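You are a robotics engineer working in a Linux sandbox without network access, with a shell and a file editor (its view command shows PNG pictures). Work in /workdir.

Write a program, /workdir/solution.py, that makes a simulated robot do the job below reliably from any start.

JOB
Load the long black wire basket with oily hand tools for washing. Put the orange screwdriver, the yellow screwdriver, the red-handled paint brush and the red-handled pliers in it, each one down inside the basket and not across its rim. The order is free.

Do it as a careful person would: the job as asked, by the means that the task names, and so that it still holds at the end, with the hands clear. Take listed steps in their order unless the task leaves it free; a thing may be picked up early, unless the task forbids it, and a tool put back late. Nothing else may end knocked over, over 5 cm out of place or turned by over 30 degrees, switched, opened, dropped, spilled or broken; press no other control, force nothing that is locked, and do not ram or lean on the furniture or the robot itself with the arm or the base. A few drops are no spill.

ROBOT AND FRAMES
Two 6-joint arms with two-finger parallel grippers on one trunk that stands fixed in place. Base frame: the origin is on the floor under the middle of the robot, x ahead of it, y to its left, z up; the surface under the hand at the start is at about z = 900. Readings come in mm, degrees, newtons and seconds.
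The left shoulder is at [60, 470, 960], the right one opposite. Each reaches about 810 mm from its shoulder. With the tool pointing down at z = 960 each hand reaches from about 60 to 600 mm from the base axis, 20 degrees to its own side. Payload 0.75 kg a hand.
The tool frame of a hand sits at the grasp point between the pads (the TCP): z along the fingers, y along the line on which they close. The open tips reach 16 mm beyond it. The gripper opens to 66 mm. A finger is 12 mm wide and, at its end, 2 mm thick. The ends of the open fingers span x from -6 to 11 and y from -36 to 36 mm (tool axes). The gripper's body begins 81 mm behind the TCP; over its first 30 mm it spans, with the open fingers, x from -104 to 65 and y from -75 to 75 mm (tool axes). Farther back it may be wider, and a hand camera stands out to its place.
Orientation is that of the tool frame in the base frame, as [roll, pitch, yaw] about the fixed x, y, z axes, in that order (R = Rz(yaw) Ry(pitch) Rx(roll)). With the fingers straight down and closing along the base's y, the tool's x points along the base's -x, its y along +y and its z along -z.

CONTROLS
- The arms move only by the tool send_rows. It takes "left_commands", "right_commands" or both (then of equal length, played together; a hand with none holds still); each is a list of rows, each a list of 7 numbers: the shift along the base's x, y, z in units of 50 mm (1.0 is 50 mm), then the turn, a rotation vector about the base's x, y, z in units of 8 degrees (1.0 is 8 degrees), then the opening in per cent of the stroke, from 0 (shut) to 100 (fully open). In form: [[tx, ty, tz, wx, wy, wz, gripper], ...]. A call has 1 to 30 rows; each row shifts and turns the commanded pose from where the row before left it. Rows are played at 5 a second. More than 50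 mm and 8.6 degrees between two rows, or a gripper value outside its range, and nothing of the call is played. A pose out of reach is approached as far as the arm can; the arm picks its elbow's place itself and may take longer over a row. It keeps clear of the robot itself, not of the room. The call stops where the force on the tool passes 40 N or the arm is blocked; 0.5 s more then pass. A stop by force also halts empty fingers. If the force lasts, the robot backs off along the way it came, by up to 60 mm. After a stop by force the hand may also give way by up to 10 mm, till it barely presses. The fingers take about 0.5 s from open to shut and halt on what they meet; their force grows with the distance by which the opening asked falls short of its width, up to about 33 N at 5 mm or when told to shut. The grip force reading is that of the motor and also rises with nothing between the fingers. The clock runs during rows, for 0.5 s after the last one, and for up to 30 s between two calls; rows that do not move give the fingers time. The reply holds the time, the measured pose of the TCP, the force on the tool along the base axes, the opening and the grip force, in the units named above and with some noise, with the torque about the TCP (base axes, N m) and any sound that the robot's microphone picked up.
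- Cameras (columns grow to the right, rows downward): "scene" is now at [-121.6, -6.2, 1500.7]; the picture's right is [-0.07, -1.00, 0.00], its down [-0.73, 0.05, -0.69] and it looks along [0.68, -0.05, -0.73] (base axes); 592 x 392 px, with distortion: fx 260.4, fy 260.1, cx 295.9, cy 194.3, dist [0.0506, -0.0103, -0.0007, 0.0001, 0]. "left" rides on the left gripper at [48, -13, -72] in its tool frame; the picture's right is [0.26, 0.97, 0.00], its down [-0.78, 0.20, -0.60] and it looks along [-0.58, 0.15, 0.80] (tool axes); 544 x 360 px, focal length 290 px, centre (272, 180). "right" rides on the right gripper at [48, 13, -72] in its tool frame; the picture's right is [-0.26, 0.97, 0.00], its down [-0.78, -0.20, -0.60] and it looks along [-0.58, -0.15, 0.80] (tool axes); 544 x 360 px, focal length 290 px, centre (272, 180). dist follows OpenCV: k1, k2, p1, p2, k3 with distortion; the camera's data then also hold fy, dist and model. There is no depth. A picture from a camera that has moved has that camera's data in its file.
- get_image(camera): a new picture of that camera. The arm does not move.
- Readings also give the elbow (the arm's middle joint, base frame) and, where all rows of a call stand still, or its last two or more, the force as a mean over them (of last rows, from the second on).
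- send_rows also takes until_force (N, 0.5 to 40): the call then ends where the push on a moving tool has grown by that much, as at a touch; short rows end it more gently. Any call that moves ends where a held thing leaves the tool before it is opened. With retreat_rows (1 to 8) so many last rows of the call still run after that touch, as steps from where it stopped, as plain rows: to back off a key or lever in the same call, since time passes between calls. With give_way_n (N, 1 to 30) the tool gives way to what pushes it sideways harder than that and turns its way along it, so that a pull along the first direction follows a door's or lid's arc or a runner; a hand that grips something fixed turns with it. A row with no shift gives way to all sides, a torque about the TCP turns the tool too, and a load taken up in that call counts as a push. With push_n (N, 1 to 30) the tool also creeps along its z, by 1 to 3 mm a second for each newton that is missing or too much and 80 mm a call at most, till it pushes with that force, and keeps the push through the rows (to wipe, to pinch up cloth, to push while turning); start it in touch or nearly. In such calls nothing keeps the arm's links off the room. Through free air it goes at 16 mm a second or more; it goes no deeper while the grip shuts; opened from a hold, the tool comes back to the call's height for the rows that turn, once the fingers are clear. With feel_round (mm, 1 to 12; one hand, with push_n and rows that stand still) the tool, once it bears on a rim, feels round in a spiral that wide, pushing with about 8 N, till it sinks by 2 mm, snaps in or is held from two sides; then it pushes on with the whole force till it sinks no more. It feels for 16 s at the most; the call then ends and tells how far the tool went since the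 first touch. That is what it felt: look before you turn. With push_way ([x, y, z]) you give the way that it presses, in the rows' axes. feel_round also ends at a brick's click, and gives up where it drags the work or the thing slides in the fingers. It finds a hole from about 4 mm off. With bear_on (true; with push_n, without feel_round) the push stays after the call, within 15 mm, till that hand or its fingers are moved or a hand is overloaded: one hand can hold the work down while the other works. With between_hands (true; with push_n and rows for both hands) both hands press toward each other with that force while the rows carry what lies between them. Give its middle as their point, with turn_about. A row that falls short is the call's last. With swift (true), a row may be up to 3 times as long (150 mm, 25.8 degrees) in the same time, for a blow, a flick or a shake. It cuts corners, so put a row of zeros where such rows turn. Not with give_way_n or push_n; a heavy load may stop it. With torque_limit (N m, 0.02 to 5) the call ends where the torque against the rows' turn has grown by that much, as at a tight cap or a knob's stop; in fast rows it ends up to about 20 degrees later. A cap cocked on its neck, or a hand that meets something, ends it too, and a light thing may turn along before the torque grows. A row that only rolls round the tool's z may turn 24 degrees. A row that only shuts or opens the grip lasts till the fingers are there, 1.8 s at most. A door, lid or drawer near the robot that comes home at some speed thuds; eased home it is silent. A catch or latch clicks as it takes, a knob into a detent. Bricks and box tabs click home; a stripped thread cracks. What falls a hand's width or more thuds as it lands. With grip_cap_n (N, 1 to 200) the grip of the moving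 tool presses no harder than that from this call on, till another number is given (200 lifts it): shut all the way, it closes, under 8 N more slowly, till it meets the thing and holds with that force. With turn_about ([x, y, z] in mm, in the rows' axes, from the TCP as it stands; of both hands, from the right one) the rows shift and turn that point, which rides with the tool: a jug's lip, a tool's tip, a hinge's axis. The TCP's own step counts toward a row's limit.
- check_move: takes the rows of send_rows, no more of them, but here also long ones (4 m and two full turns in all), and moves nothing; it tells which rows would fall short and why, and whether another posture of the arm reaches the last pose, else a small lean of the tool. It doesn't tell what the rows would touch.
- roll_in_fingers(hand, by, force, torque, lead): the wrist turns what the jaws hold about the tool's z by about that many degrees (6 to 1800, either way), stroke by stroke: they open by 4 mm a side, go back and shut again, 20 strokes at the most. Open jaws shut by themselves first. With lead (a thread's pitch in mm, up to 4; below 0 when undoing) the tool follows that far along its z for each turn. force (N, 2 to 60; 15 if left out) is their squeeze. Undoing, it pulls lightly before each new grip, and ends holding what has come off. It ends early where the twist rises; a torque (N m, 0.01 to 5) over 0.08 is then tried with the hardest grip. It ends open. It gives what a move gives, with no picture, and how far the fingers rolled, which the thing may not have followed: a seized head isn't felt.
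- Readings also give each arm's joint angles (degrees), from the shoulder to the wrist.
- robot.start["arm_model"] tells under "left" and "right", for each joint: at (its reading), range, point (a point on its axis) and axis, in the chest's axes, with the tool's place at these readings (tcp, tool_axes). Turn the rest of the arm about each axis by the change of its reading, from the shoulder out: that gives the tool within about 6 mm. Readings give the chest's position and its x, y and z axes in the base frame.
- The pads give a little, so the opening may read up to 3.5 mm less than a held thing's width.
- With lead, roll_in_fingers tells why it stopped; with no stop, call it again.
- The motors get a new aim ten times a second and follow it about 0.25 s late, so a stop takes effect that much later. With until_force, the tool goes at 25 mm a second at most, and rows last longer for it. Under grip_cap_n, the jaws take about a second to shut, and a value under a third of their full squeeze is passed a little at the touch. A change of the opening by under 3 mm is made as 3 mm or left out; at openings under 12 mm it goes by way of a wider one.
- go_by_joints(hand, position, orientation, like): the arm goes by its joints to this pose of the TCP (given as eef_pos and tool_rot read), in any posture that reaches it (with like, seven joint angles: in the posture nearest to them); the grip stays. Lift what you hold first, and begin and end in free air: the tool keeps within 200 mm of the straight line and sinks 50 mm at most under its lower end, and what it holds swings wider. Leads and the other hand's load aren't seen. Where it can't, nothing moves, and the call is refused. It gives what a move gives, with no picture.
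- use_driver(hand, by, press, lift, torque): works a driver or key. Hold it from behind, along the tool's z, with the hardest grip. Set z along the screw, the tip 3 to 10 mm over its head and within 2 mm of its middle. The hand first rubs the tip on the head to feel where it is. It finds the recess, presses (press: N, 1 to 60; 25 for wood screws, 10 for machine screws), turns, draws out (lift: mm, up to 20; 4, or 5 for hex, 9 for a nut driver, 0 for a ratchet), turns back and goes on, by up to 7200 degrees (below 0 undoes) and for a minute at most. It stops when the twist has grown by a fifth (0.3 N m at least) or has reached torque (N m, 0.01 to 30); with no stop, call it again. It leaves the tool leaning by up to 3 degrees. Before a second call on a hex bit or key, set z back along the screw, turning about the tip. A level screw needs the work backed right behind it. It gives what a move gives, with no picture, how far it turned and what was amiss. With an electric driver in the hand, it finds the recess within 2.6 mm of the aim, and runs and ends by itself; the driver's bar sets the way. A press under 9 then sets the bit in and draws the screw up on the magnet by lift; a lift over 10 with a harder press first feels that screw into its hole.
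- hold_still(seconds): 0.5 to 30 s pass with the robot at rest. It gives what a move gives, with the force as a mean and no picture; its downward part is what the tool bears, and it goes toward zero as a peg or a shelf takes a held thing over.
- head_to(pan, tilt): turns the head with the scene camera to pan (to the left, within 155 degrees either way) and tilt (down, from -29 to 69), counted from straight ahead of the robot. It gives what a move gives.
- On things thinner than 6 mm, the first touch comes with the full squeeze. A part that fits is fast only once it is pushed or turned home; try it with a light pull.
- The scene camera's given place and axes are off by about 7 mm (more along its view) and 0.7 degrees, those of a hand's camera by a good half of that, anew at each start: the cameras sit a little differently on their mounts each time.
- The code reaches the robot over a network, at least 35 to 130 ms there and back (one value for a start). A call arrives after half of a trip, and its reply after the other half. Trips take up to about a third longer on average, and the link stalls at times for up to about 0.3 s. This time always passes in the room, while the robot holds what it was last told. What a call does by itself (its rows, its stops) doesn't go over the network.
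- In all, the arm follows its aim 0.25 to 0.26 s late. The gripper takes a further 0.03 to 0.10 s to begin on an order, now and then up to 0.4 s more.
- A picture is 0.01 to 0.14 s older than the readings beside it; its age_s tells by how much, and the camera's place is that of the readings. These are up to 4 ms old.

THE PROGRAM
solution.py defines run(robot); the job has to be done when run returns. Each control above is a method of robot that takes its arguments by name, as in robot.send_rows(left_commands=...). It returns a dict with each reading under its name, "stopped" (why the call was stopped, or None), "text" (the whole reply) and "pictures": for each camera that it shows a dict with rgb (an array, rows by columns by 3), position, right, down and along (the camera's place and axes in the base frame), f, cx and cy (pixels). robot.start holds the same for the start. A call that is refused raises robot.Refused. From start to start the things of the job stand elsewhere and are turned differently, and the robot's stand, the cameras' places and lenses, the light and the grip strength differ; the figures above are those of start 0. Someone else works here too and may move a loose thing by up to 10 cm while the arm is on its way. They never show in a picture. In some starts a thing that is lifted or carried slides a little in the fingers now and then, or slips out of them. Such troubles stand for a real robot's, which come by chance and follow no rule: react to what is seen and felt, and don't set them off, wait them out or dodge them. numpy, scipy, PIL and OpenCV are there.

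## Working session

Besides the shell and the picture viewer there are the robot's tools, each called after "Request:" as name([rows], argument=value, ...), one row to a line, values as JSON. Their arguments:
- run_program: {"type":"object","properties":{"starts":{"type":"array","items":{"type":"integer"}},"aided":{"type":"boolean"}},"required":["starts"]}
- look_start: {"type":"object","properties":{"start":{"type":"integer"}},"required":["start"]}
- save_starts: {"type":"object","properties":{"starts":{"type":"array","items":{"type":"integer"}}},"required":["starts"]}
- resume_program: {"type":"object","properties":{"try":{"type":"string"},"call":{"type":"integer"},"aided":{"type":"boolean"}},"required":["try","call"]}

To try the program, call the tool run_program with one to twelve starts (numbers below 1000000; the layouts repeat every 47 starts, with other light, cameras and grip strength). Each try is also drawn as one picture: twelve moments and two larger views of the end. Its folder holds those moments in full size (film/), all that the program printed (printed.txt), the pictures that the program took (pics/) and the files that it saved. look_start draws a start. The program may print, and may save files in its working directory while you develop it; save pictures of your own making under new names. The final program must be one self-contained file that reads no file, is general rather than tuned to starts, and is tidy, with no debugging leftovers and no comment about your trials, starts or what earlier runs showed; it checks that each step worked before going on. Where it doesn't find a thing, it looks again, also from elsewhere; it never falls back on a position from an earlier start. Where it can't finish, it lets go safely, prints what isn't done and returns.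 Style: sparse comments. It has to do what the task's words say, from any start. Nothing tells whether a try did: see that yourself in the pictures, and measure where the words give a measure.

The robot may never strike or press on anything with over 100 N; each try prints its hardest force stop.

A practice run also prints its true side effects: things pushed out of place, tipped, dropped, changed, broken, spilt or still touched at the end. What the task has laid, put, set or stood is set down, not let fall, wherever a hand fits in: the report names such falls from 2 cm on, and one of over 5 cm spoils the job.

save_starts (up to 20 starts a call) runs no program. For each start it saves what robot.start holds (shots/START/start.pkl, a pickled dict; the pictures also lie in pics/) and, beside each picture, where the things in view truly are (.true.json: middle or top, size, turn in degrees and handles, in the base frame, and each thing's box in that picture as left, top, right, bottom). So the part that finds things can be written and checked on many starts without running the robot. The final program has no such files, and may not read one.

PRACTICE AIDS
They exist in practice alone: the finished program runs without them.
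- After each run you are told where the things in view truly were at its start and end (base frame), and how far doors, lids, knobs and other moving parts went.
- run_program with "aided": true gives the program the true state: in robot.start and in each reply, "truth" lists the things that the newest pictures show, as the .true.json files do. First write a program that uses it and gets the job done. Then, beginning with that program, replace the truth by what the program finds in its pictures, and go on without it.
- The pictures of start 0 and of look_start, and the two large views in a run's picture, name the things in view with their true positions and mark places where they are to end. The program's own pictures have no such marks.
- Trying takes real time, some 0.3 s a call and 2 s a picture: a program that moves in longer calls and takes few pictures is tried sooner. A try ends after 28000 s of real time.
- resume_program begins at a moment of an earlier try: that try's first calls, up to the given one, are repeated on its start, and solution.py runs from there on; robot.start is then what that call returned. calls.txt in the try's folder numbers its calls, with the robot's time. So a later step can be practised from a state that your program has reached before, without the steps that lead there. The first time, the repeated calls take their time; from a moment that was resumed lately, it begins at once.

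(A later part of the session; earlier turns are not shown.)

View /workdir/pics/z.png

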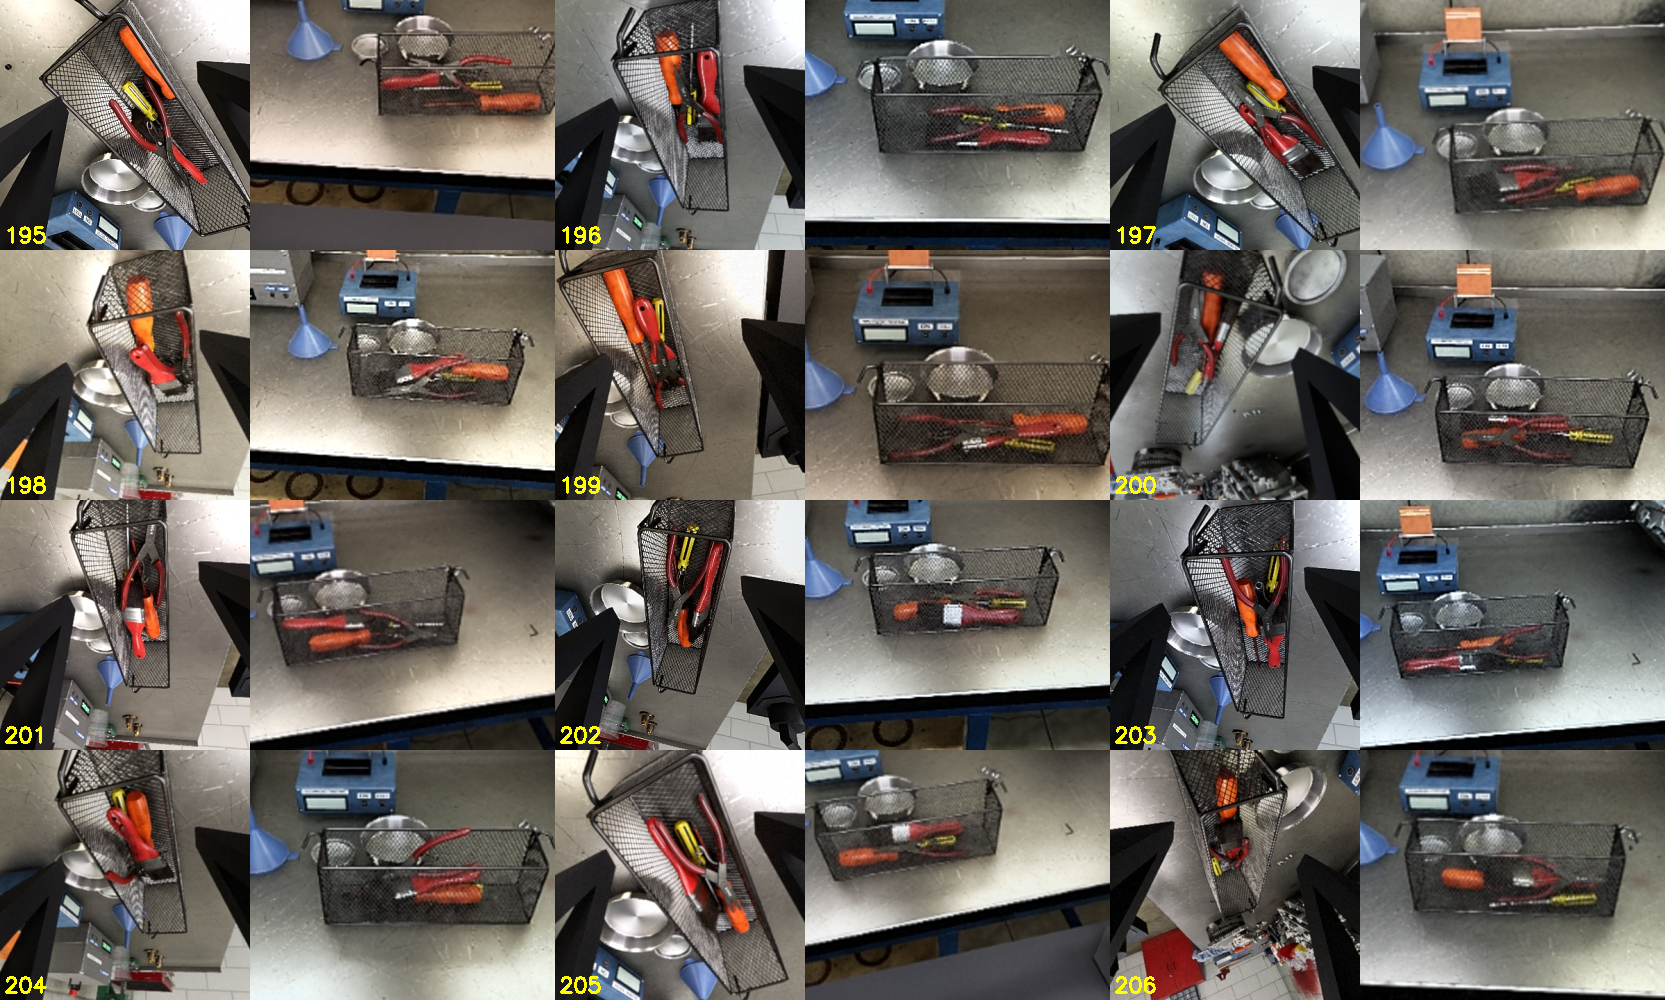

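```bash
cd /workdir && ls runs/042_start204/film runs/042_start204/pics | head -80; tail -30 runs/042_start204/calls.txt | cut -c1-200
```

```text
runs/042_start204/film:
00_0s.png
01_40s.png
02_76s.png
03_105s.png
04_158s.png
05_189s.png
06_259s.png
07_305s.png
08_343s.png
09_357s.png
10_419s.png
11_457s.png

runs/042_start204/pics:
000_left.json
000_left.png
000_right.json
000_right.png
000_scene.json
000_scene.png
004_scene.json
004_scene.png
008_right.json
008_right.png
015_left.json
015_left.png
019_scene.json
019_scene.png
024_scene.json
024_scene.png
025_right.json
025_right.png
032_right.json
032_right.png
035_right.json
035_right.png
040_right.json
040_right.png
053_right.json
053_right.png
063_right.json
063_right.png
067_scene.json
067_scene.png
068_right.json
068_right.png
072_scene.json
072_scene.png
073_right.json
073_right.png
076_scene.json
076_scene.png
077_right.json
077_right.png
081_scene.json
081_scene.png
093_scene.json
093_scene.png
097_right.json
097_right.png
099_scene.json
099_scene.png
104_scene.json
104_scene.png
105_right.json
105_right.png
109_right.json
109_right.png
111_right.json
111_right.png
113_right.json
113_right.png
122_right.json
122_right.png
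128_right.json
128_right.png
132_scene.json
132_scene.png
133_right.json
255 377.8 s send_rows
256 384.1 s send_rows
257 384.1 s get_image
258 385.8 s send_rows
259 387.7 s send_rows
260 387.7 s get_image
261 389.3 s send_rows
262 395.9 s send_rows
263 397.9 s send_rows
264 398.0 s get_image
265 399.4 s send_rows
266 406.1 s send_rows
267 408.1 s send_rows
268 408.2 s get_image
269 409.8 s send_rows
270 416.7 s send_rows
271 419.1 s send_rows
272 419.2 s get_image
273 425.9 s send_rows
274 426.9 s send_rows
275 433.6 s send_rows
276 434.8 s send_rows
277 434.8 s get_image
278 441.9 s send_rows
279 443.1 s send_rows
280 444.1 s send_rows
281 450.3 s send_rows
282 450.4 s get_image
283 457.1 s send_rows
284 457.2 s get_image
```

View /workdir/runs/042_start204/film.png

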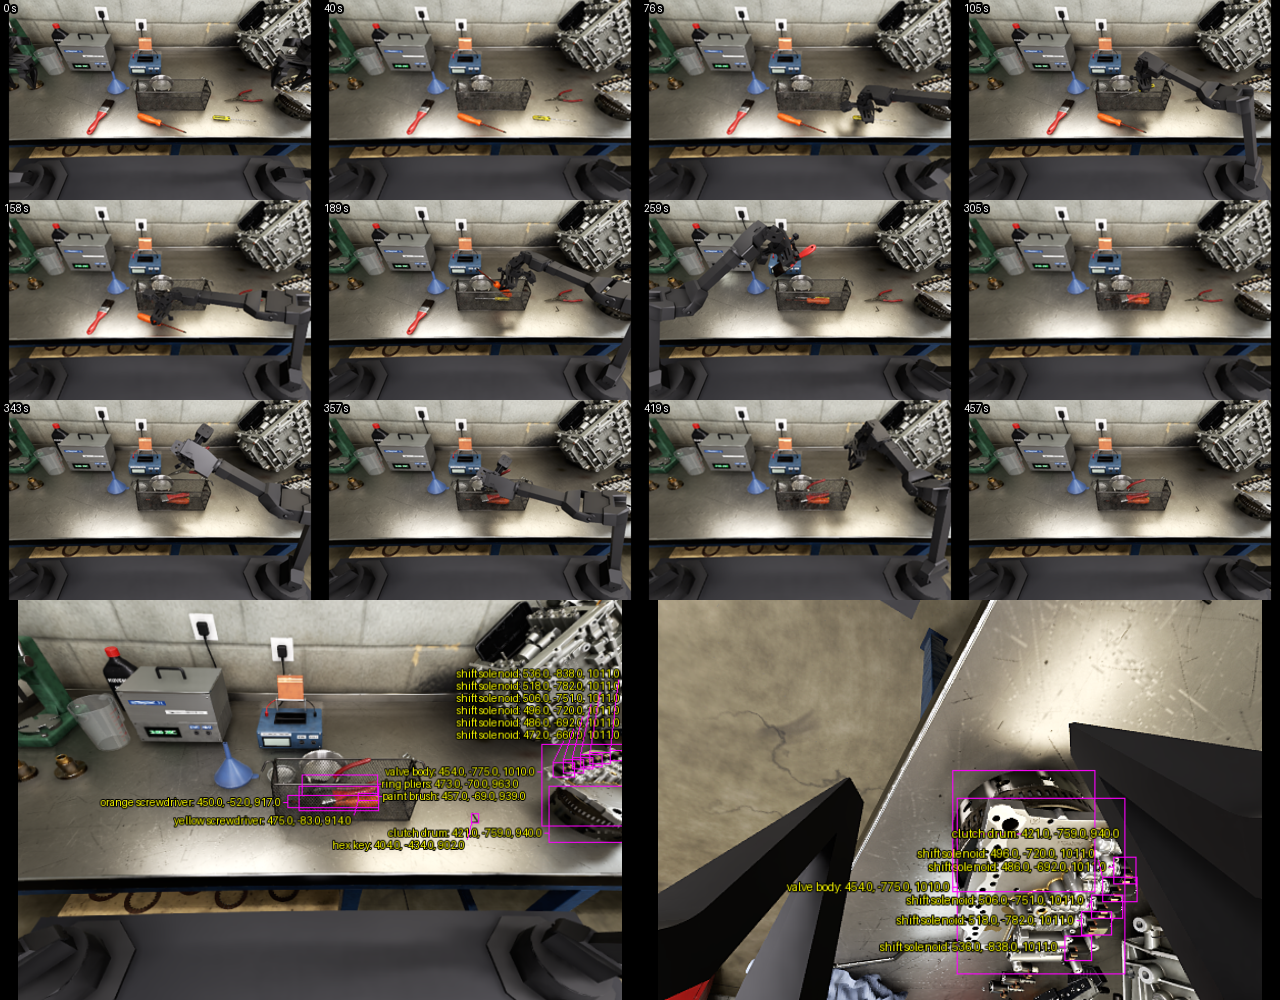

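```bash
cd /workdir && sed -n 420,900p solution.py
```

```text
    for polygon in polygons:
        loop = np.vstack([polygon, polygon[:1]])
        way = np.r_[0, np.cumsum(np.linalg.norm(np.diff(loop, axis=0), axis=1))]
        at = lambda s: np.stack([np.interp(s % way[-1], way, loop[:, i]) for i in range(2)], -1)
        s = np.arange(0, way[-1], spacing)
        tangent = at(s + 1.5) - at(s - 1.5)
        sense = np.sign(cv2.contourArea(polygon.astype(np.float32), True))
        points.append(at(s))
        normals.append(sense * tangent[:, ::-1] * [1, -1] / np.linalg.norm(tangent, axis=1, keepdims=True))
    return tuple(np.pad(np.vstack(a), ((0, 0), (0, 1))) for a in (points, normals))


@dataclass(eq=False)
class Tool:
    """Shape of a tool, with x along it toward its working end and the origin at its neck or pivot."""
    name: str
    hues: tuple
    saturation: float
    handle: list
    blade: np.ndarray
    height: float  # of its axis over the bench
    roundness: float
    grips: list  # best first: x, y, direction and width of the part to take, and whether the tool can be carried by it
    lean: float  # the most that the fingers may lean across the handle and still hold it firmly
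    balance: float  # x of its centre of mass
    roll: float = 4.  # how far it may roll between the fingers
    doubt: float = .08  # how much better a new pose in the hand has to fit than the old one
    slack: float = 21.  # how much wider than the handle the fingers open to take it
    striped: bool = False

    def __post_init__(self):
        self.edge, self.normals = outline(self.handle, 3.)
        (handle, normals), (blade, _) = outline(self.handle, 12.), outline([self.blade], 12.)
        self.balls = np.vstack([handle - .9 * self.roundness * normals, blade])
        self.radii = np.r_[np.full(len(handle), self.roundness), np.full(len(blade), 1.)]
        self.area = sum(cv2.contourArea(p.astype(np.float32)) for p in self.handle)
        self.shells = [(outline([polygon], 12.)[0][:, None] + STAR * size).reshape(-1, 3)
                       for polygon, size in [(p, [3, 3, self.height]) for p in self.handle] + [(self.blade, 7)]]

    def forms(self, grip):
        """The shapes it can take about the part to be gripped: a second handle may swing toward that one."""
        if len(self.handle) == 1:
            return [self]
        side = 1 if grip[1] < 0 else -1
        loose, still = self.handle[::side]
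        return [replace(self, handle=[still, loose @ rot_z(side * angle)[:2, :2].T]) for angle in (0, 5, 10, 16, 22)]


PLIERS_GRIP = bent_rod((-36, 19.5, 5.5), (-50, 27, 6), (-65, 34, 6.3), (-80, 38.6, 6.5), (-100, 41.5, 6.5), (-120, 43.7, 6.3),
                       (-138, 45.7, 5.5), (-146, 46.5, 2))
ORANGE = Tool('orange screwdriver', (16, 36), .85,
              [symmetric((-98, 7), (-92, 13), (-84, 15.5), (-30, 15.5), (0, 10.7), (12, 13.5), (26, 14), (34, 11), (36, 5))],
              symmetric((40, 3.5), (158, 3.3)), height=17, roundness=15.5,
              grips=[(-2, 0, 0, 28, True), (-60, 0, 0, 31, False)], lean=30, balance=0)
YELLOW = Tool('yellow screwdriver', (49, 67), .65,
              [symmetric((-68, 6), (-65, 10.3), (-5, 10.5), (0, 8), (4, 10.5), (14, 10.5), (18, 6))],
              symmetric((24, 2.5), (139, 2.3)), height=12, roundness=10,
              grips=[(0, 0, 0, 20, True), (-45, 0, 0, 21, False)], lean=15, balance=5, doubt=.3, striped=True)
BRUSH = Tool('paint brush', (-9, 9), .72,
             [symmetric((-75, 2), (-72, 8.5), (-65, 13.5), (-55, 15.3), (-40, 15.3), (-20, 12.2), (-2, 9.3), (7, 10), (20, 14.7),
                        (35, 20.8), (45, 22.7), (51, 23))],
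             symmetric((56, 24.5), (145, 25)), height=9, roundness=4,
             grips=[(5, 0, 0, 23, True), (-47, 0, 0, 30, False), (72, 0, 0, 48, False)], lean=5, balance=35)
BRUSH.edge[BRUSH.edge[:, 0] > 50.5, 2] = 7  # the ferrule's border shows on the top face
PLIERS = Tool('pliers', (-9, 9), .65, [PLIERS_GRIP, PLIERS_GRIP * [1, -1]],
              symmetric((-33, 24), (-6, 9.5), (8, 10), (72, 2)), height=7, roundness=6.5,
              grips=[(-44, -24, 29, 13, True), (-66, 35, -22, 13, True), (-44, 24, -29, 13, True), (2, 0, 0, 20, False)],
              lean=8, balance=-30, roll=16, slack=19)
TOOLS = YELLOW, ORANGE, BRUSH, PLIERS  # the short screwdriver first: on top of the others it could tip up on its end


@dataclass
class Sighting:
    point: np.ndarray
    axes: np.ndarray
    seen: float = 0.  # share of the handle's outline that is in view
    match: float = 0.  # how well that part of it follows a colour edge
    strain: float = 0.
    fill: float = 0.
    score: float = 0.
    level: float = BENCH  # of what it lies on
    upright: bool = False

    @property
    def yaw(self):
        return wrap(bearing(self.axes[:, 1]) - 90)

    @property
    def clear(self):
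        return self.match > .45 and self.seen > .15

    @property
    def plain(self):
        return self.match > .6 and self.seen > .7 and self.fill > .3

    def points(self, tool):
        return self.point + tool.balls @ self.axes.T

    def middle(self, tool):
        return self.point + self.axes @ tool.edge.mean(0)


def best_of(finds):
    return max(filter(None, finds), key=lambda find: find.score, default=None)


def stencil(tool, yaw, cell):
    """Masks of the handle and of a band round it, as seen from above."""
    polygons = [np.pad(p, ((0, 0), (0, 1))) @ rot_z(yaw).T for p in tool.handle]
    low = np.vstack(polygons).min(0)[:2] - 14
    size = np.ceil((np.vstack(polygons).max(0)[:2] + 14 - low) / cell).astype(int)
    inside = np.zeros(size[::-1] * 4, np.float32)
    cv2.fillPoly(inside, [np.rint((p[:, :2] - low) / cell * 4).astype(np.int32) for p in polygons], 1)
    gap = cv2.distanceTransform((1 - inside).astype(np.uint8), cv2.DIST_L2, 3) * cell / 4
    band = ((gap > 3) & (gap < 13)).astype(np.float32)
    return [cv2.resize(a, tuple(size), interpolation=cv2.INTER_AREA) for a in (inside, band)], low + cell / 2


def candidates(view, tool, paint, low, high, yaws, level, cell=3.):
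    xs, ys = (np.arange(low[i] - 150, high[i] + 150, cell) for i in range(2))
    grid = np.stack([*np.meshgrid(xs, ys), np.full((len(ys), len(xs)), level + tool.height)], -1)
    colour, free = view.sample(paint, grid), view.sample(view.free, grid)
    found = []
    for yaw in yaws:
        (inside, band), corner = stencil(tool, yaw, cell)
        table = cv2.matchTemplate(colour, 1.35 * inside - band, cv2.TM_CCORR) - .35 * cv2.matchTemplate(free, inside, cv2.TM_CCORR)
        x, y = xs[:table.shape[1]] - corner[0], ys[:table.shape[0]] - corner[1]
        table[:, (x < low[0]) | (x > high[0])] = table[(y < low[1]) | (y > high[1])] = -1e9
        j, i = np.unravel_index(table.argmax(), table.shape)
        found.append((table[j, i] / inside.sum(), x[i], y[j], yaw))
    best = []
    for score, x, y, yaw in sorted(found, reverse=True):
        if score > .06 and all(abs(wrap(yaw - b[2])) > 40 for b in best):
            best.append((score, np.array([x, y, level + tool.height]), yaw))
    return best[:4]


def moved(pose, pivot, change):
    """The pose after a shift and a turn in the pivot's axes."""
    T = pivot[1] @ rotation(change[3:]) @ pivot[1].T
    return pivot[0] + pivot[1] @ change[:3] + T @ (pose[0] - pivot[0]), T @ pose[1]


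def silhouette(view, tool, pose):
    X, n = pose[0] + tool.edge @ pose[1].T, tool.normals @ pose[1].T
    sight = (X - view.place) / np.linalg.norm(X - view.place, axis=1, keepdims=True)
    rim = n - sight * (n * sight).sum(1, keepdims=True)
    rim /= np.linalg.norm(rim, axis=1, keepdims=True)
    return X + tool.roundness * (rim - n), rim


def contrast(view, paint, points, across):
    """Fall of the colour across each of the points, and whether both sides are in view."""
    uv = view.project(np.array([points - across, points + across]))
    seen = lookup(view.free, uv).min(0) > .99
    return -np.diff(lookup(paint, uv), axis=0)[0] * seen, seen


def fit_outline(view, tool, paint, pose, pivot, spread, start=np.zeros(6)):
    """Pulls the handle's outline onto the colour edge, by shifts and turns in the pivot's axes."""
    rim = lambda change: silhouette(view, tool, moved(pose, pivot, change))
    state, weight = np.array(start, float), np.array(spread, float) ** -2
    pixel = length(pose[0] - view.place) / view.f
    for reach in (7, 5, 4, 3, 2, 1.5):
        X, n = rim(state)
        d = np.linspace(-1, 1, 25) * max(reach, 1.5 * pixel)
        gap = max(1.2 * pixel, .8)
        step, _ = contrast(view, paint, X[:, None] + d[:, None] * n[:, None], gap * n[:, None])
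        peak = np.maximum(step - .7 * step.max(1, keepdims=True), 0) * np.exp(-(d / d[-1]) ** 2)
        miss = (peak * d).sum(1) / (peak.sum(1) + 1e-6)
        J = np.stack([((rim(state + e * .1)[0] - X) * n).sum(1) * 10 for e in np.eye(6)], 1)
        w = ramp(step.max(1), .15, .5) / (1 + (miss / (.5 * d[-1])) ** 2) / (2 * gap) ** 2
        state += np.linalg.solve(J.T * w @ J + np.diag(weight), J.T @ (w * miss) - weight * state)

    X, n = rim(state)
    step, seen = contrast(view, paint, X, max(3., 1.3 * pixel) * n)
    return Sighting(*moved(pose, pivot, state), seen.mean(), step.sum() / max(seen.sum(), 1), weight @ state ** 2)


def blade_evidence(view, tool, sighting):
    """Contrast along the bare part, which tells the tool's two ends apart."""
    points, normals = outline([tool.blade], 3.)
    quarters = [(side * normals[:, 1] > .7) & (half * (points[:, 0] - points[:, 0].mean()) > 0)
                for side in (-1, 1) for half in (-1, 1)]
    gap = max(2., length(sighting.point - view.place) / view.f)
    sides = points + np.array([-gap, gap])[:, None, None] * normals
    best = -1
    for yaw, aside in itertools.product(np.arange(-6, 6.1), (-2, 0, 2)):
        X = sighting.point + (sides + [0, aside, 0]) @ (sighting.axes @ rot_z(yaw)).T
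        seen = view.sample(view.free, X).min(0) > .99
        step = np.clip(np.diff(view.sample(view.light, X), axis=0)[0], -.25, .25) * seen
        best = max(best, (sum(abs(step[q].sum()) for q in quarters) / .25 - .4 * seen.sum()) / max(seen.sum(), 20))
    return best


def stripe_evidence(view, tool, sighting):
    """How much stronger the colour is at the plain neck of a striped handle than toward its butt."""
    spots = np.array([[x, 9 * np.sin(a), 9 * np.cos(a)] for x in np.linspace(-4, 4, 5) for a in np.linspace(-.9, .9, 15)])
    X = sighting.point + np.array([spots, spots - [50, 0, 0]]) @ sighting.axes.T
    if not tool.striped or view.sample(view.free, X).min() < .99:
        return 0.
    neck, butt = view.sample(view.hsv[..., 1] * view.hsv[..., 2], X).mean(1)
    return np.clip((neck - butt) / max(neck, butt, 30), -.35, .35)


def likelihood(view, tool, s):
    right_way_round = .5 * blade_evidence(view, tool, s) + 1.2 * stripe_evidence(view, tool, s)
    return s.seen ** .5 * (s.match - .25) + right_way_round - .005 * s.strain


def find_tool(view, tool, basket, low, high, yaws=range(0, 360, 6), level=BENCH, guess=None):
    """The best sighting of the tool lying beside the basket or level with its rim, with its origin between two corners."""
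    paint = view.paint(tool, np.r_[(low + high) / 2, level])
    rise, slope = (4., 3.) if view.hand else (1., .3)
    leads = candidates(view, tool, paint, low, high, yaws, level)
    if guess and leads:
        leads.append((leads[0][0], guess.point, guess.yaw))
    found = []
    for fill, point, yaw in leads:
        s = fit_outline(view, tool, paint, (point, rot_z(yaw)), (point, np.eye(3)), (30, 30, rise, slope, slope, 20))
        s.fill, s.level = fill, level
        s.score = fill + likelihood(view, tool, s) - (level == BENCH) * basket.encloses(s.points(tool), -20).mean()
        found.append(s)
    return best_of(found)


def find_standing(view, tool, near):
    """The best sighting of a round tool that stands on its butt near a point."""
    point, axes = np.r_[near[:2], BENCH - tool.edge[:, 0].min()], rot_z(bearing(near - view.place)) @ rot_y(-90)
    paint = view.paint(tool, point)
    points = point + np.array(list(itertools.product(range(-140, 141, 5), range(-140, 141, 5), [0])))
    X, n = silhouette(view, tool, (point, axes))
    step, seen = contrast(view, paint, X - point + points[:, None], 5 * n)
    point = points[(step - .25 * seen).sum(1).argmax()]
    s = fit_outline(view, tool, paint, (point, axes), (point, np.eye(3)), (20, 20, 4, 2, 2, 1))
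    s.score, s.upright = likelihood(view, tool, s), True
    return s


def find_in_hand(view, tool, pose, way):
    """The best sighting of the held tool, which may have slid, swung or rolled from that pose; way is that of the gripped part."""
    tcp, R = view.hand
    paint = view.paint(tool, tcp)
    along = pose[1] @ rot_z(way)[:, 0]
    across = np.cross(along, R[:, 1])
    across /= length(across)
    pivot = tcp, np.array([along, np.cross(across, along), across]).T
    spread = np.array([10, 2, 4, tool.roll, 16, 3])
    merit = lambda seen, match, strain: seen ** .5 * (match - .3) - .006 * strain

    slides = np.array(list(itertools.product(range(-30, 31, 6), [0], (-5, 0, 5))))
    starts = []
    for roll, swing in itertools.product(np.arange(-2.5, 2.6, .5) * tool.roll if tool.roll > 8 else [0], range(-60, 61, 6)):
        changes = np.c_[slides, np.tile([roll, swing, 0], (len(slides), 1))]
        X, n = silhouette(view, tool, moved(pose, pivot, np.array([0, 0, 0, roll, swing, 0])))
        step, seen = contrast(view, paint, X + (slides @ pivot[1].T)[:, None], 4.5 * n)
        merits = merit(seen.mean(1), step.sum(1) / np.maximum(seen.sum(1), 1), ((changes / spread) ** 2).sum(1))
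        starts.append((merits.max(), changes[merits.argmax()]))
    starts.sort(key=lambda start: -start[0])
    found = [fit_outline(view, tool, paint, pose, pivot, spread, change) for _, change in starts[:6]]
    stayed = fit_outline(view, tool, paint, pose, pivot, spread / 3)
    for s in found + [stayed]:
        s.score = merit(s.seen, s.match, s.strain) + tool.doubt * (s is stayed and s.match > .35) * ramp(s.strain, 8, 3)
    return best_of(found + [stayed])

# ---------------------------------------------------------------- the basket

HALF_WIDTH, HALF_LENGTH, RIM, FLOOR = 48.5, 183., 1033., 902.  # to the middle of its wires


@dataclass
class Basket:
    centre: np.ndarray
    yaw: float
    score: float = 0.

    @property
    def axes(self):
        return rot_z(self.yaw)

    def local(self, points):
        return (points - self.centre) @ self.axes

    def corners(self, margin=0., heights=(FLOOR, RIM)):
        box = itertools.product((-HALF_WIDTH - margin, HALF_WIDTH + margin), (-HALF_LENGTH - margin, HALF_LENGTH + margin), heights)
        return self.centre + np.array(list(box)) @ self.axes.T

    def wires(self):
        """Middle, direction, crosswise direction, half length and thickness of the long and then the short frame wires."""
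        x, y, _ = self.axes.T
        return [(self.centre + side * out * across + z * UP, along, across, half, thickness)
                for along, across, half, out in ((y, x, HALF_LENGTH, HALF_WIDTH), (x, y, HALF_WIDTH, HALF_LENGTH))
                for z, thickness in ((RIM, 5.), (FLOOR, 3.5)) for side in (-1, 1)]

    def encloses(self, points, margin=0.):
        local = np.abs(self.local(points))
        return (local[..., 0] < HALF_WIDTH + margin) & (local[..., 1] < HALF_LENGTH + margin)

    def grid(self, z, across, along, margin=0.):
        xs, ys = (np.linspace(-half - margin, half + margin, n) for half, n in ((HALF_WIDTH, across), (HALF_LENGTH, along)))
        return self.centre + np.array(list(itertools.product(xs, ys, [z]))) @ self.axes.T

    def clearance(self, points):
        """Least distance of the points from the box round the basket and from the hooks at its ends; below 0 inside."""
        boxes = np.array([[HALF_WIDTH + 3, HALF_LENGTH + 3, RIM + 4], [18, HALF_LENGTH + 36, RIM + 13]])
        beyond = np.abs(self.local(points))[:, None] - boxes
        return (np.linalg.norm(np.maximum(beyond, 0), axis=-1) + np.minimum(beyond.max(-1), 0)).min()


def outline_fits(view, middle, shifts, yaws, gap):
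    """For each yaw, the place near the middle where the basket's outline best parts dark mesh from lighter ground.
    The shifts are along x, along y and up the line of sight."""
    W, L = HALF_WIDTH + 2, HALF_LENGTH + 2
    hull = np.array([[-W, -L, FLOOR], [-W, L, FLOOR], [-W, L, RIM], [W, L, RIM + 2], [W, -L, RIM + 2], [-W, -L, RIM],
                     [-W, -L, FLOOR]])
    counts = (20, 8, 6, 16, 6, 8)
    points = np.vstack([a + np.linspace(.06, .94, n)[:, None] * (b - a) for a, b, n in zip(hull, hull[1:], counts)])
    along = np.repeat(np.diff(hull, axis=0), counts, 0)
    sight = view.place - middle - UP * (FLOOR + RIM) / 2
    centres = middle + np.array(list(itertools.product(*shifts))) @ [[1, 0, 0], [0, 1, 0], sight / sight[2]]
    light = cv2.GaussianBlur(view.light, (0, 0), gap / 2)
    for yaw in yaws:
        X = centres[:, None] + points @ rot_z(yaw).T
        uv = view.project(X)
        out = (view.project(X + .01 * along @ rot_z(yaw).T) - uv)[..., ::-1] * [1, -1]
        out *= gap / np.linalg.norm(out, axis=-1, keepdims=True)
        step = np.clip(lookup(light, uv + out) - lookup(light, uv - .7 * out), -.3, .45)
        score = (step * (lookup(view.free, uv + out) > .99)).mean(1) / .45
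        yield Basket(centres[score.argmax()], yaw, score.max())


def find_basket(view, last=None):
    """Finds the basket in the scene picture; gives back the last find unless it has clearly moved.
    At the first find its height is left free, and shows the camera's error."""
    if last is None:
        middle, span, heights = np.array([500, -40, 0]), (220, 300), np.array([-1, 0, 1])
    else:
        middle, span, heights = last.centre, (130, 130), np.zeros(1)
    near = np.arange(-3, 4)

    def refined(basket):
        for step, gap in ((4., 2.5), (2., 2.), (1., 1.5)):
            shifts = near * step, near * step, heights * 2.5 * step
            basket = best_of(outline_fits(view, basket.centre, shifts, basket.yaw + near * step / 3, gap))
        return basket

    rough = outline_fits(view, middle, (*(np.arange(-s, s, 11.) for s in span), 17 * heights), np.arange(-32, 33, 4.), 3.5)
    best = best_of(map(refined, sorted(rough, key=lambda basket: -basket.score)[:4]))
    if last is not None:
        stayed = best_of(outline_fits(view, last.centre, (near * .7, near * .7, [0]), [last.yaw], 1.5))
        if stayed.score > .75 * best.score or best.score < .3:
            return last
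    return best


def likeness(view, detail, earlier, basket):
    """Correlation of the fine detail in two scene pictures along the basket's outline."""
    hull = np.zeros_like(detail)
    view.cover(hull, basket.corners(), 1)
    band = (cv2.dilate(hull, np.ones((7, 7))) - cv2.erode(hull, np.ones((11, 11)))) * cv2.erode(view.free, np.ones((5, 5)))
    a, b = detail * band, earlier * band
    return (a * b).sum() / (length(a) * length(b) + 1e-9)


def dark_lines(view, wire, reach, slope, keep):
    """Dark lines that run near a frame wire, each as its strength and two of its pixels."""
    middle, along, across, half, thickness = wire
    t = np.linspace(-half, half, 241)
    t = t[view.sample(view.free, middle + t[:, None] * along + np.linspace(-reach, reach, 9)[:, None, None] * across).max(0) > .5]
    if len(t) < 12:
        return []
    ends = middle + np.outer(t[[0, -1]], along)
    depth, s = (ends - view.place) @ view.axes[:, 2], np.linspace(0, 1, 100)
    t = t[0] + (t[-1] - t[0]) * s * depth[0] / (s * depth[0] + (1 - s) * depth[1])
    points = middle + t[:, None] * along
    pixel = np.linalg.norm(points - view.place, axis=1) / view.f
    sight = view.place - middle - along * (along @ (view.place - middle))
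    slant = length(sight) / max(abs(sight[2]), 1)
    d = np.arange(-reach - slope * half, reach + slope * half, .5)
    at = lambda image, offset: view.sample(image, points[:, None] + (d + slant * offset[:, None])[..., None] * across)
    outer, inner = thickness / 2 + 1.2 * pixel, np.maximum(thickness / 2 - 1.2 * pixel, 0)
    dip = sum(np.clip(at(view.light, side * outer) - at(view.light, side * inner), -.5, .5) for side in (-1, 1))
    dip *= (at(view.free, outer) > .99) & (at(view.free, -outer) > .99)

    pivot, slopes = np.median(t), np.arange(-slope, slope + 1e-6, 1.2 / (t[-1] - t[0]))
    columns = np.arange(len(d)) + np.rint(2 * np.outer(slopes, t - pivot)).astype(int)[..., None]
    lines = dip[np.arange(100)[:, None], columns.clip(0, len(d) - 1)]
    table = lines.mean(1) * length(np.diff(view.project(ends), axis=0)) * (np.abs(d) <= reach)
    found = []
    while len(found) < keep and table.max() > 6:
        i, j = np.unravel_index(table.argmax(), table.shape)
        total = np.cumsum(lines[i, :, j].clip(0))
        span = t[np.searchsorted(total, total[-1] * np.array([.12, .88]))]
        aside = d[j] + slopes[i] * (span - pivot)
        found.append((table[i, j], view.project(middle + np.outer(span, along) + np.outer(aside, across))))
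        table[:, np.abs(d - d[j]) < 2.5] = 0
    return found


def same_line(a, b):
    if a is None or b is None:
        return False
    normal = (a[1] - a[0])[::-1] * [1, -1]
    return abs((b - a[0]).mean(0) @ normal) < 6 * length(normal)


def fit_to_basket(view, basket, prior, spread, search):
    """Shift and turn about the TCP that put the frame wires on dark lines, and the strength of each wire's line."""
    def misfit(view, wire, uv):
        n = np.cross(wire[0] - view.place, wire[1]) @ view.axes
        return np.c_[uv - view.centre, np.full(2, view.f)] @ n / np.hypot(n[0], n[1])

    fix = prior.copy()
    for count, reach, slope, keep, noise in ((4, search, .22, 6, 2.5), (4, 8, .04, 3, 1.5), (8, 5, .03, 1, 1.2)):
        here, *nudged = (view.shifted(f[:3], f[3:], view.hand[0]) for f in fix + np.vstack([np.zeros(6), .1 * np.eye(6)]))
        choices = []
        for i, wire in enumerate(basket.wires()[:count]):
            lines = [(0., np.zeros((6, 6)), np.zeros(6), 0., None)]
            for strength, uv in dark_lines(here, wire, reach * (1 if i < 4 else 4), slope, keep):
                r = misfit(here, wire, uv) / noise
                J = np.array([misfit(v, wire, uv) / noise - r for v in nudged]).T * 10
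                lines.append((strength, J.T @ J, J.T @ r, r @ r, uv))
            choices.append(lines)
        mixes = np.array(list(itertools.product(*[range(len(c)) for c in choices])))
        strength, H, g, rest = (sum(np.array([line[k] for line in c])[mixes[:, i]] for i, c in enumerate(choices))
                                for k in range(4))
        for rim in (0, 1):
            twice = np.array([[same_line(a[4], b[4]) for b in choices[rim + 2]] for a in choices[rim]])
            strength[twice[mixes[:, rim], mixes[:, rim + 2]]] = -np.inf
        g = g + (fix - prior) / spread ** 2
        steps = -np.linalg.solve(H + np.diag(spread ** -2.), g[..., None])[..., 0]
        best = np.argmax(strength - 3 * (rest + (g * steps).sum(1)))
        fix = fix + steps[best]
    return fix, np.array([c[k][0] for c, k in zip(choices, mixes[best])])


def bench_grid(xs, ys):
    return np.stack(np.broadcast_arrays(xs[:, None], ys, BENCH), -1)


def bench_edge(view):
    """The x at which the bench's light top begins."""
    xs = np.arange(150, 450, 3.)
    light = np.median(view.sample(view.light, bench_grid(xs, np.arange(-400, 401, 10.))), 1)
    return xs[2 + np.argmax(light[4:] - light[:-4])]


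def litter(view):
    """Places on the bench where the scene picture shows some small thing."""
    light, kernel = cv2.GaussianBlur(view.light, (0, 0), .7), np.ones((7, 7))
    marks = np.maximum(cv2.morphologyEx(light, cv2.MORPH_BLACKHAT, kernel), .8 * cv2.morphologyEx(light, cv2.MORPH_TOPHAT, kernel))
    grid = bench_grid(np.arange(bench_edge(view) + 40, 850, 6.), np.arange(-750, 750, 6.))
    return grid[view.sample(cv2.dilate(marks * view.free, np.ones((2, 2))), grid) > .19]


class Clutter:
    """Space over the bench that no picture has shown to be empty."""
    LOW, HIGH, CELL = np.array([320, -860, 910]), np.array([900, 860, 1051]), 10

    def __init__(self):
        self.cells = np.stack(np.meshgrid(*[np.arange(a, b, self.CELL) for a, b in zip(self.LOW, self.HIGH)], indexing='ij'), -1)
        self.full = np.ones(self.cells.shape[:3], bool)

    def carve(self, view, known):
        """Clears what lies in front of plain bench, or of the known things."""
        edges = cv2.morphologyEx(cv2.GaussianBlur(view.light, (0, 0), .8), cv2.MORPH_GRADIENT, np.ones((3, 3)))
        busy = np.max([ramp(edges, .1, .25), ramp(view.hsv[..., 1], .3, .45), ramp(view.hsv[..., 2], 45, 30)], 0).astype(np.float32)
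        size = int(30 * view.f / (view.place[2] - BENCH) * .6) | 1
        for points in known:
            view.cover(busy, points, 0, size)
        plain = (cv2.blur(busy, (size, size)) < .45) * view.free
        self.full &= view.sample(plain, self.cells) < .5
        standing = np.logical_and.accumulate(self.full, 2) & self.full[..., :8].all(2, keepdims=True)
        overhang = distance_transform_edt(~standing, (self.CELL, self.CELL, 2 * self.CELL)) < 55
        self.room = distance_transform_edt(~(self.full & overhang & (self.cells[..., 2] > BENCH + 35)), self.CELL)

    def clearance(self, points):
        index = np.rint((points - self.LOW) / self.CELL).astype(int)
        inside = index.clip(0, np.array(self.full.shape) - 1)
        return np.hypot(self.room[tuple(inside.T)], np.linalg.norm(index - inside, axis=1) * self.CELL)
```

```bash
cd /workdir && sed -n 900,1230p solution.py
```

```text
# ---------------------------------------------------------------- planning

RELEASE = 9.  # how much wider than the handle the fingers open to let it go


@dataclass
class Hold:
    """A way to hold a tool: the hand's place and axes in the tool's frame."""
    hand: str
    tool: Tool
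    grip: tuple
    place: np.ndarray
    axes: np.ndarray
    width: float
    effort: float
    firm: bool  # if not, it only serves to shift the tool on the bench

    def pose(self, sighting):
        axes = rot_z(sighting.yaw) @ rot_y(-90 * sighting.upright)
        return sighting.point + axes @ self.place, axes @ self.axes

    def above(self, sighting, height):
        """The hand's pose so much above the grip: drawn back along its fingers and, higher up, to where its camera sees more."""
        p, R = self.pose(sighting)
        way = R[:, 2] * height / min(R[2, 2], -.72) + R[:, 0] * [1, 1, 0] * 50 * ramp(height, 60, 165)
        return within_reach(self.hand, p + way, R, 598 if height < 20 else 590)

    def lifted(self, pose, height):
        """The pose raised as nearly straight up as the pads allow."""
        p, R = pose
        way = UP - R[:, 1] * R[2, 1]
        return within_reach(self.hand, p + way * height / way[2], R, 592)

    def load(self):
        return (self.tool.balls - self.place) @ self.axes

    def like(self, other):
        shift, turn = length(self.place - other.place), length(turn_between(self.axes, other.axes))
        return self.hand == other.hand and shift < 11 and turn < 14


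@dataclass
class Drop:
    cost: float
    hover: tuple
    release: tuple


def holds(hand, tool):
    leans = [*np.linspace(-1, 1, 5) * tool.lean] + [lean for lean in (-28, -16, 16, 28) if abs(lean) > tool.lean + 4]
    for (rank, grip), flip, tilt, lean in itertools.product(enumerate(tool.grips), (0, 180), range(-33, 45, 11), leans):
        x, y, way, width, firm = grip
        axes = rot_z(way + flip) @ rot_x(lean) @ rot_y(-tilt) @ DOWN
        width *= 1 + .4 * abs(axes[2, 1])
        if abs(lean) > tool.lean and (width + RELEASE) * abs(axes[2, 1]) > 1.3 * tool.height:  # the upper finger would pass over it
            continue
        lowest = (hand_points(width + tool.slack) @ axes[2]).min()
        aim = np.array([x, y, 0]) - 2.5 * axes[:, 0]
        place = aim + axes[:, 2] * (-tool.height - lowest - aim[2]) / axes[2, 2]
        firm = firm and abs(lean) <= tool.lean and tilt < 40
        effort = 70 * (rank + abs(lean / tool.lean) ** 1.3) if firm else 320 + 2 * abs(lean) + 10 * rank
        effort += (tilt / 9) ** 2 + 3 * max(0, tilt - 22)
        yield Hold(hand, tool, grip, place, axes, width, effort, firm)


def pick_cost(hold, sighting, basket, clutter):
    p, R = hold.pose(sighting)
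    if R[2, 2] > -.45 or not reachable(hold.hand, p, R, 597):
        return np.inf
    on_the_way = hold.above(sighting, 45), hold.above(sighting, 165), hold.lifted((p, R), 120)
    if not all(reachable(hold.hand, *pose, 597) for pose in on_the_way):
        return np.inf
    out_of_view = (sighting.middle(hold.tool) - hold.above(sighting, 165)[0]) @ R[:, 0]
    cost = hold.effort + max(0, stretch(hold.hand, p, R) - 560) ** 2 / 20 + 2 * np.clip(out_of_view, 0, 50)
    down, up = [hold.above(sighting, h) for h in (0, 30, 60, 90, 120)], [hold.lifted((p, R), h) for h in (60, 90, 120)]
    body, load = (np.vstack([p + points @ R.T for p, R in path])
                  for points, path in ((hand_points(hold.width + hold.tool.slack), down + up), (hold.load(), up)))
    crowding = ramp(clutter.clearance(np.vstack([body, load])), 45, 0) ** 2
    gap = basket.clearance(body)
    return cost + 100 * crowding.max() + 4 * crowding.sum() + max(0, 22 - gap) ** 2 / 2 + 40 * max(0, 8 - gap)


def facing_a_hand(tool, standing, basket, clutter):
    """A standing screwdriver is the same all round; its top side is taken to be the one that a hand gets at best."""
    square = [hold for hand in SIDE for hold in holds(hand, tool) if abs(hold.axes[2, 1]) < .05]
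    ways = [replace(standing, axes=rot_z(yaw) @ rot_y(-90)) for yaw in range(0, 360, 15)]
    return min(ways, key=lambda way: min(pick_cost(hold, way, basket, clutter) for hold in square))


def ground(points, side, end, top=0.):
    """Height of the basket under points given in its own frame, with margins to its walls."""
    x, y = np.abs(points[..., 0]), np.abs(points[..., 1])
    inside = (x < HALF_WIDTH - 2.5 - side) & (y < HALF_LENGTH - 2.5 - end)
    hook = (x < 28) & (y > HALF_LENGTH - 2.5 - end)
    return np.where(inside, FLOOR + 20, np.where(hook, RIM + 20, RIM + 10) + top)


def plan_drop(hold, basket):
    """The best way to bring the tool low into the basket with the hand clear of its rim, or None."""
    tool, hand = hold.tool, hold.hand
    body = hold.place + hand_points(hold.width + RELEASE) @ hold.axes.T
    slants = np.array([[0, SIDE[hand] * s, 1] for s in (0, .6, 1.2)])
    heights = np.arange(0, 121, 20.)
    found = []
    for heading, pitch, roll in itertools.product((90, -90), range(-40, 41, 10), range(-60, 61, 10)):
        A = rot_z(heading) @ rot_y(pitch) @ rot_x(roll)
        R = basket.axes @ A @ hold.axes
        balls = tool.balls @ A.T
        low, high = (balls - tool.radii[:, None]).min(0), (balls + tool.radii[:, None]).max(0)
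        margin = HALF_WIDTH - 2.5 - (high[0] - low[0]) / 2
        if margin < 4 or R[2, 2] > -.45 or not reachable(hand, *within_reach(hand, basket.centre + RIM * UP, R)):
            continue
        xs = np.unique(np.array([0, np.sign(R[0, 2]) * max(0, margin - 20)])) - (low[0] + high[0]) / 2
        ys = np.linspace(-HALF_LENGTH + 30 - low[1], HALF_LENGTH - 30 - high[1], 4)
        spots, ways = (np.array(a) for a in zip(*itertools.product([(x, y, 0) for x in xs for y in ys], slants)))
        path = spots[:, None, None] + (ways[:, None] * heights[:, None])[:, :, None]
        hand_at, tool_at = path + body @ A.T, path + balls
        under_tool = np.maximum(ground(tool_at, 0, 22), ground(tool_at, 0, 4, droop(balls - A @ hold.place, 16))) + tool.radii
        z = np.maximum((ground(hand_at, 4, 14) - hand_at[..., 2]).max((1, 2)), (under_tool - tool_at[..., 2]).max((1, 2)))
        rise = np.maximum(TRAVEL - z - min(low[2], (body @ A[2]).min()), 10)
        release = basket.centre + (spots + z[:, None] * UP + A @ hold.place) @ basket.axes.T
        hover = release + rise[:, None] * ways @ basket.axes.T
        strain = np.maximum(stretch(hand, release, R), stretch(hand, hover, R))
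        by_wall = np.where(np.abs(spots[:, :1] + balls[:, 0]) > 27, balls[:, 2] + tool.radii, -999).max(1)
        foot = balls[:, 2].argmin()
        fallen = spots[:, 1:2] + balls[foot, 1] + np.sign(A[1, 0]) * (tool.balls[:, 0] - tool.balls[foot, 0])
        overrun = np.abs(fallen).max(1) - HALF_LENGTH + 15
        fall = z + tool.balance * A[2, 0] - FLOOR + .7 * (z + low[2] - FLOOR)
        snag = 2 * np.maximum(overrun, 0) + 2 * np.maximum(0, z + by_wall - RIM + 15) + .5 * max(0, 18 - margin) ** 2
        cost = fall + snag + np.maximum(0, strain - 560) ** 2 / 25 + 20 * (1 + R[2, 2]) + 4 * np.abs(ways[:, 1])
        found += [Drop(cost[i], (hover[i], R), (release[i], R)) for i in np.flatnonzero((strain < 588) & (z + low[2] < RIM - 25))]
    found.sort(key=lambda drop: drop.cost)
    return next((drop for drop in found if reachable(hand, *drop.hover) and reachable(hand, *drop.release)), None)


def plan_pick(tool, sighting, basket, clutter, failed=()):
    mistrust = lambda hold: sum(60 * hold.like(other) + 30 * (hold.grip == other.grip) for other in failed)
    options = [(pick_cost(hold, sighting, basket, clutter) + mistrust(hold), hold) for hand in SIDE for hold in holds(hand, tool)]
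    options.sort(key=lambda option: option[0])
    best, chosen = np.inf, None
    for cost, hold in options[:24]:
        if cost + 100 < best:
            drop = hold.firm and plan_drop(hold, basket)
            total = cost + (min(drop.cost, 400) if drop else 400 if hold.firm else 150)
            if total < best:
                best, chosen = total, hold
    return chosen


def plan_relay(hold, origin, basket, clutter, others, edge):
    """A free place on the bench for the held tool, from which it can be taken well into the basket."""
    tool, taken = hold.tool, KDTree(np.vstack([basket.corners(heights=[RIM]), *others]))

    def awkwardness(spot):
        points = spot.points(tool)
        local = basket.local(points)
        hidden = (local[:, 0] > 0) & (np.abs(local[:, 1]) < HALF_LENGTH + 90)
        gap = taken.query(points)[0].min()
        cramped = np.maximum(0, [30 - basket.clearance(points), 45 - gap, edge + 50 - points[:, 0].min()])
        return 150 * hidden.mean() + 12 * cramped.sum() + max(0, 90 - gap)

    def shifted(far, way, turn):
        return Sighting(origin.point + far * rot_z(way)[:, 0], rot_z(origin.yaw + turn))

    if hold.firm:
        ranges, turns, shares = range(0, 401, 50), range(0, 360, 30), [1]
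    else:
        ranges, turns, shares = (40, 75, 110), (-30, 0, 30), (.35, .7, 1)
    options = []
    for far, way, turn in itertools.product(ranges, range(0, 360, 20), turns):
        path = [shifted(far * share, way, turn * share) for share in shares]
        if (far or not way) and reachable(hold.hand, *hold.pose(path[-1])):
            options.append((.15 * far + sum(map(awkwardness, path)), path))
    takers = [(taker, drop.cost) for hand in SIDE for taker in holds(hand, tool)
              if taker.effort < 7 and (drop := plan_drop(taker, basket))]
    best, chosen = np.inf, origin
    for cost, path in sorted(options, key=lambda option: option[0]):
        if takers and cost + min(drop for _, drop in takers) < best:
            cost += min(pick_cost(taker, path[-1], basket, clutter) + drop for taker, drop in takers)
            if cost < best:
                cost += .5 * max(pick_cost(hold, spot, basket, clutter) for spot in path)
                best, chosen = min((best, chosen), (cost, path[-1]), key=lambda option: option[0])
    return chosen


def plan_look(camera, points, basket):
    """Share of the points that the hand's camera can see at best, and the pose for it."""
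    hand, view = camera.arm.hand, camera.first
    free = cv2.erode(view.free, np.ones((41, 41)), borderValue=0)
    middle = points.mean(0) * [1, 1, 0]
    heading = bearing(middle - shoulder(hand))
    spots = middle + np.array(list(itertools.product(range(-150, 31, 30), range(-240, 241, 40), TRAVEL + np.array([30, 70, 110]))))
    found = []
    for tilt, roll in itertools.product((0, 15, 30, 45), range(-150, 151, 20)):
        R = rot_z(heading) @ rot_y(-tilt) @ DOWN @ rot_z(roll)
        places = spots[(stretch(hand, spots, R) < 580) & (spots[:, 2] + (hand_points(66) @ R[2]).min() > TRAVEL)]
        if len(places):
            rays = points - (places + R @ camera.place)[:, None]
            c = rays @ R @ camera.axes
            seen = lookup(free, c[..., :2] / np.maximum(c[..., 2:], 1) * view.f + view.centre)
            for z in (970, RIM):
                passing = points + rays * (np.maximum(z - points[:, 2], 0) / rays[..., 2])[..., None]
                seen *= basket.encloses(passing) == basket.encloses(points)
            found += zip(seen.mean(1) - np.linalg.norm(rays, axis=2).mean(1) / 2000, places, itertools.repeat(R))
    found.sort(key=lambda option: -option[0])
    return next(((share, (p, R)) for share, p, R in found if reachable(hand, p, R)), (-1, None))



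# ---------------------------------------------------------------- the job

AREA = np.array([215, -720]), np.array([850, 600])
SAG = np.array([0, 0, -4., 0, 0, 0])
HAND_ERROR = np.array([7, 8, 5, 3.5, 3.5, 4.5])  # how far a hand may be from where it reads: shift and turn
ATTEMPTS = 7


class Job:
    def __init__(self, robot):
        self.robot = robot
        self.arms = {hand: Arm(robot, hand) for hand in SIDE}
        self.cameras = {hand: HandCamera(arm) for hand, arm in self.arms.items()}
        self.clutter = Clutter()
        self.basket = self.scene = self.detail = self.contents = None
        self.offset = np.zeros(3)  # of places in the scene picture from the same places as the hands find them
        self.errors = {}  # of each hand over the basket: shift and turn from where it reads to where it is
        self.mirages = []  # leads from the scene picture where a hand's camera found nothing
        self.stock = {}  # area of each tool's colour inside the basket when that tool was lifted
        self.lifted, self.inside = set(), set()

    def prepare(self):
        """Finds the basket, has the hands' cameras confirm it, and maps what else stands on the bench."""
        for head in (None, (0, 52), (20, 47), (-20, 47), (0, 45)):
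            self.park()
            if head:
                self.robot.head_to(pan=head[0], tilt=head[1])
            self.basket, self.offset = None, np.zeros(3)
            view = self.survey()
            if self.basket.score > .4:
                self.shift_scene(self.basket.centre * UP)
                for hand in sorted(SIDE, key=lambda hand: -SIDE[hand] * self.basket.centre[1]):
                    self.inspect([hand])
                    self.share_offset()
            if self.errors:
                break
        else:
            raise Trouble('the basket was not found')
        view = view.shifted(-self.offset)
        known = [self.basket.corners(10)] + [s.points(tool) for tool in TOOLS if (s := self.on_bench(view, tool))]
        for picture in (view, *(camera.first for camera in self.cameras.values())):
            self.clutter.carve(picture, known)

    def park(self, but=None):
        for hand, arm in self.arms.items():
            if hand != but:
                arm.back_out()
                arm.park()

    # Looking

    def survey(self):
        """Takes a scene picture and updates the basket's place."""
        view = View(self.robot.get_image(camera='scene')['pictures']['scene']).shifted(-self.offset)
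        for arm in self.arms.values():
            for part in arm.parts():
                view.cover(view.free, part, 0)
        detail = cv2.GaussianBlur(view.light, (0, 0), .8) - cv2.GaussianBlur(view.light, (0, 0), 2.5)
        if self.basket is None or likeness(view, detail, self.detail, self.basket) < .8:
            self.basket = find_basket(view, self.basket)
        self.detail = np.where(view.free > .5, detail, 0 if self.detail is None else self.detail)
        return view

    def look_at(self, points, hands=SIDE):
        options = [(*plan_look(self.cameras[hand], points, self.basket), hand) for hand in hands]
        _, pose, hand = max(options, key=lambda option: option[0])
        if pose is None:
            raise Trouble('no hand can get a view')
        self.park(but=hand)
        self.arms[hand].set_opening(66)
        self.arms[hand].swing(*pose)
        return hand, self.cameras[hand].look()

    def inspect(self, hands=SIDE):
        """Looks down into the basket. A hand's first look shows its own error, later ones how the basket has shifted."""
        basket = self.basket
        hand, view = self.look_at(np.vstack([basket.grid(FLOOR + 15, 3, 9, -15), basket.grid(RIM, 2, 9)]), hands)
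        doubt = 1 if self.errors else 2
        error = self.errors.get(hand, SAG)
        fix, wires = fit_to_basket(view, basket, error, HAND_ERROR * [doubt, doubt, 1, 1, 1, 1], 16 + 16 * doubt)
        if (wires[:4] > 30).sum() >= 3:
            change = .6 * (fix - self.errors.setdefault(hand, fix))
            self.basket = replace(basket, centre=basket.centre - change[:3] * [1, 1, 0], yaw=basket.yaw - change[5])
            error = fix - change * [1, 1, 0, 0, 0, 1]
        view = view.shifted(error[:3], error[3:], view.hand[0])
        floor = self.basket.grid(FLOOR + 20, 40, 130, 6)
        cell = 4 * (HALF_WIDTH + 6) * (HALF_LENGTH + 6) / len(floor)
        self.contents = {tool: cell * view.sample(view.paint(tool, floor.mean(0)), floor).sum() for tool in TOOLS}
        return view

    def share_offset(self):
        """Takes the error that the hands have in common as the scene camera's."""
        if self.errors:
            common = np.mean(list(self.errors.values()), 0) * [1, 1, 0, 0, 0, 0]
            self.errors = {hand: error - common for hand, error in self.errors.items()}
            self.shift_scene(common[:3])

    def shift_scene(self, offset):
        self.offset = self.offset + offset
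        self.basket = replace(self.basket, centre=self.basket.centre - offset)

    def on_bench(self, view, tool, low=AREA[0], high=AREA[1]):
        """The tool as it lies outside the basket, unless the other tool of its colour fits that place better."""
        view = view.without(self.basket.corners(-4))
        odds = lambda kind, s: s.score - .15 * (kind in self.lifted)
        for _ in range(4):
            seen = find_tool(view, tool, self.basket, low, high)
            if seen is None or seen.match < .2 or seen.score < .15:
                return None
            middle = seen.middle(tool)[:2]
            if view.hand is None and any(length(middle - place) < 30 for kind, place in self.mirages if kind is tool):
                view = view.without(seen.points(tool), 7)
                continue
            rivals = [(other, find_tool(view, other, self.basket, middle - 130, middle + 130))
                      for other in TOOLS if other is not tool and other.hues == tool.hues]
            better = [(other, s) for other, s in rivals
                      if s and odds(other, s) > odds(tool, seen) and length(s.middle(other)[:2] - middle) < 75]
            if not better:
                return seen
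            view = view.without(better[0][1].points(better[0][0]), 7)
```

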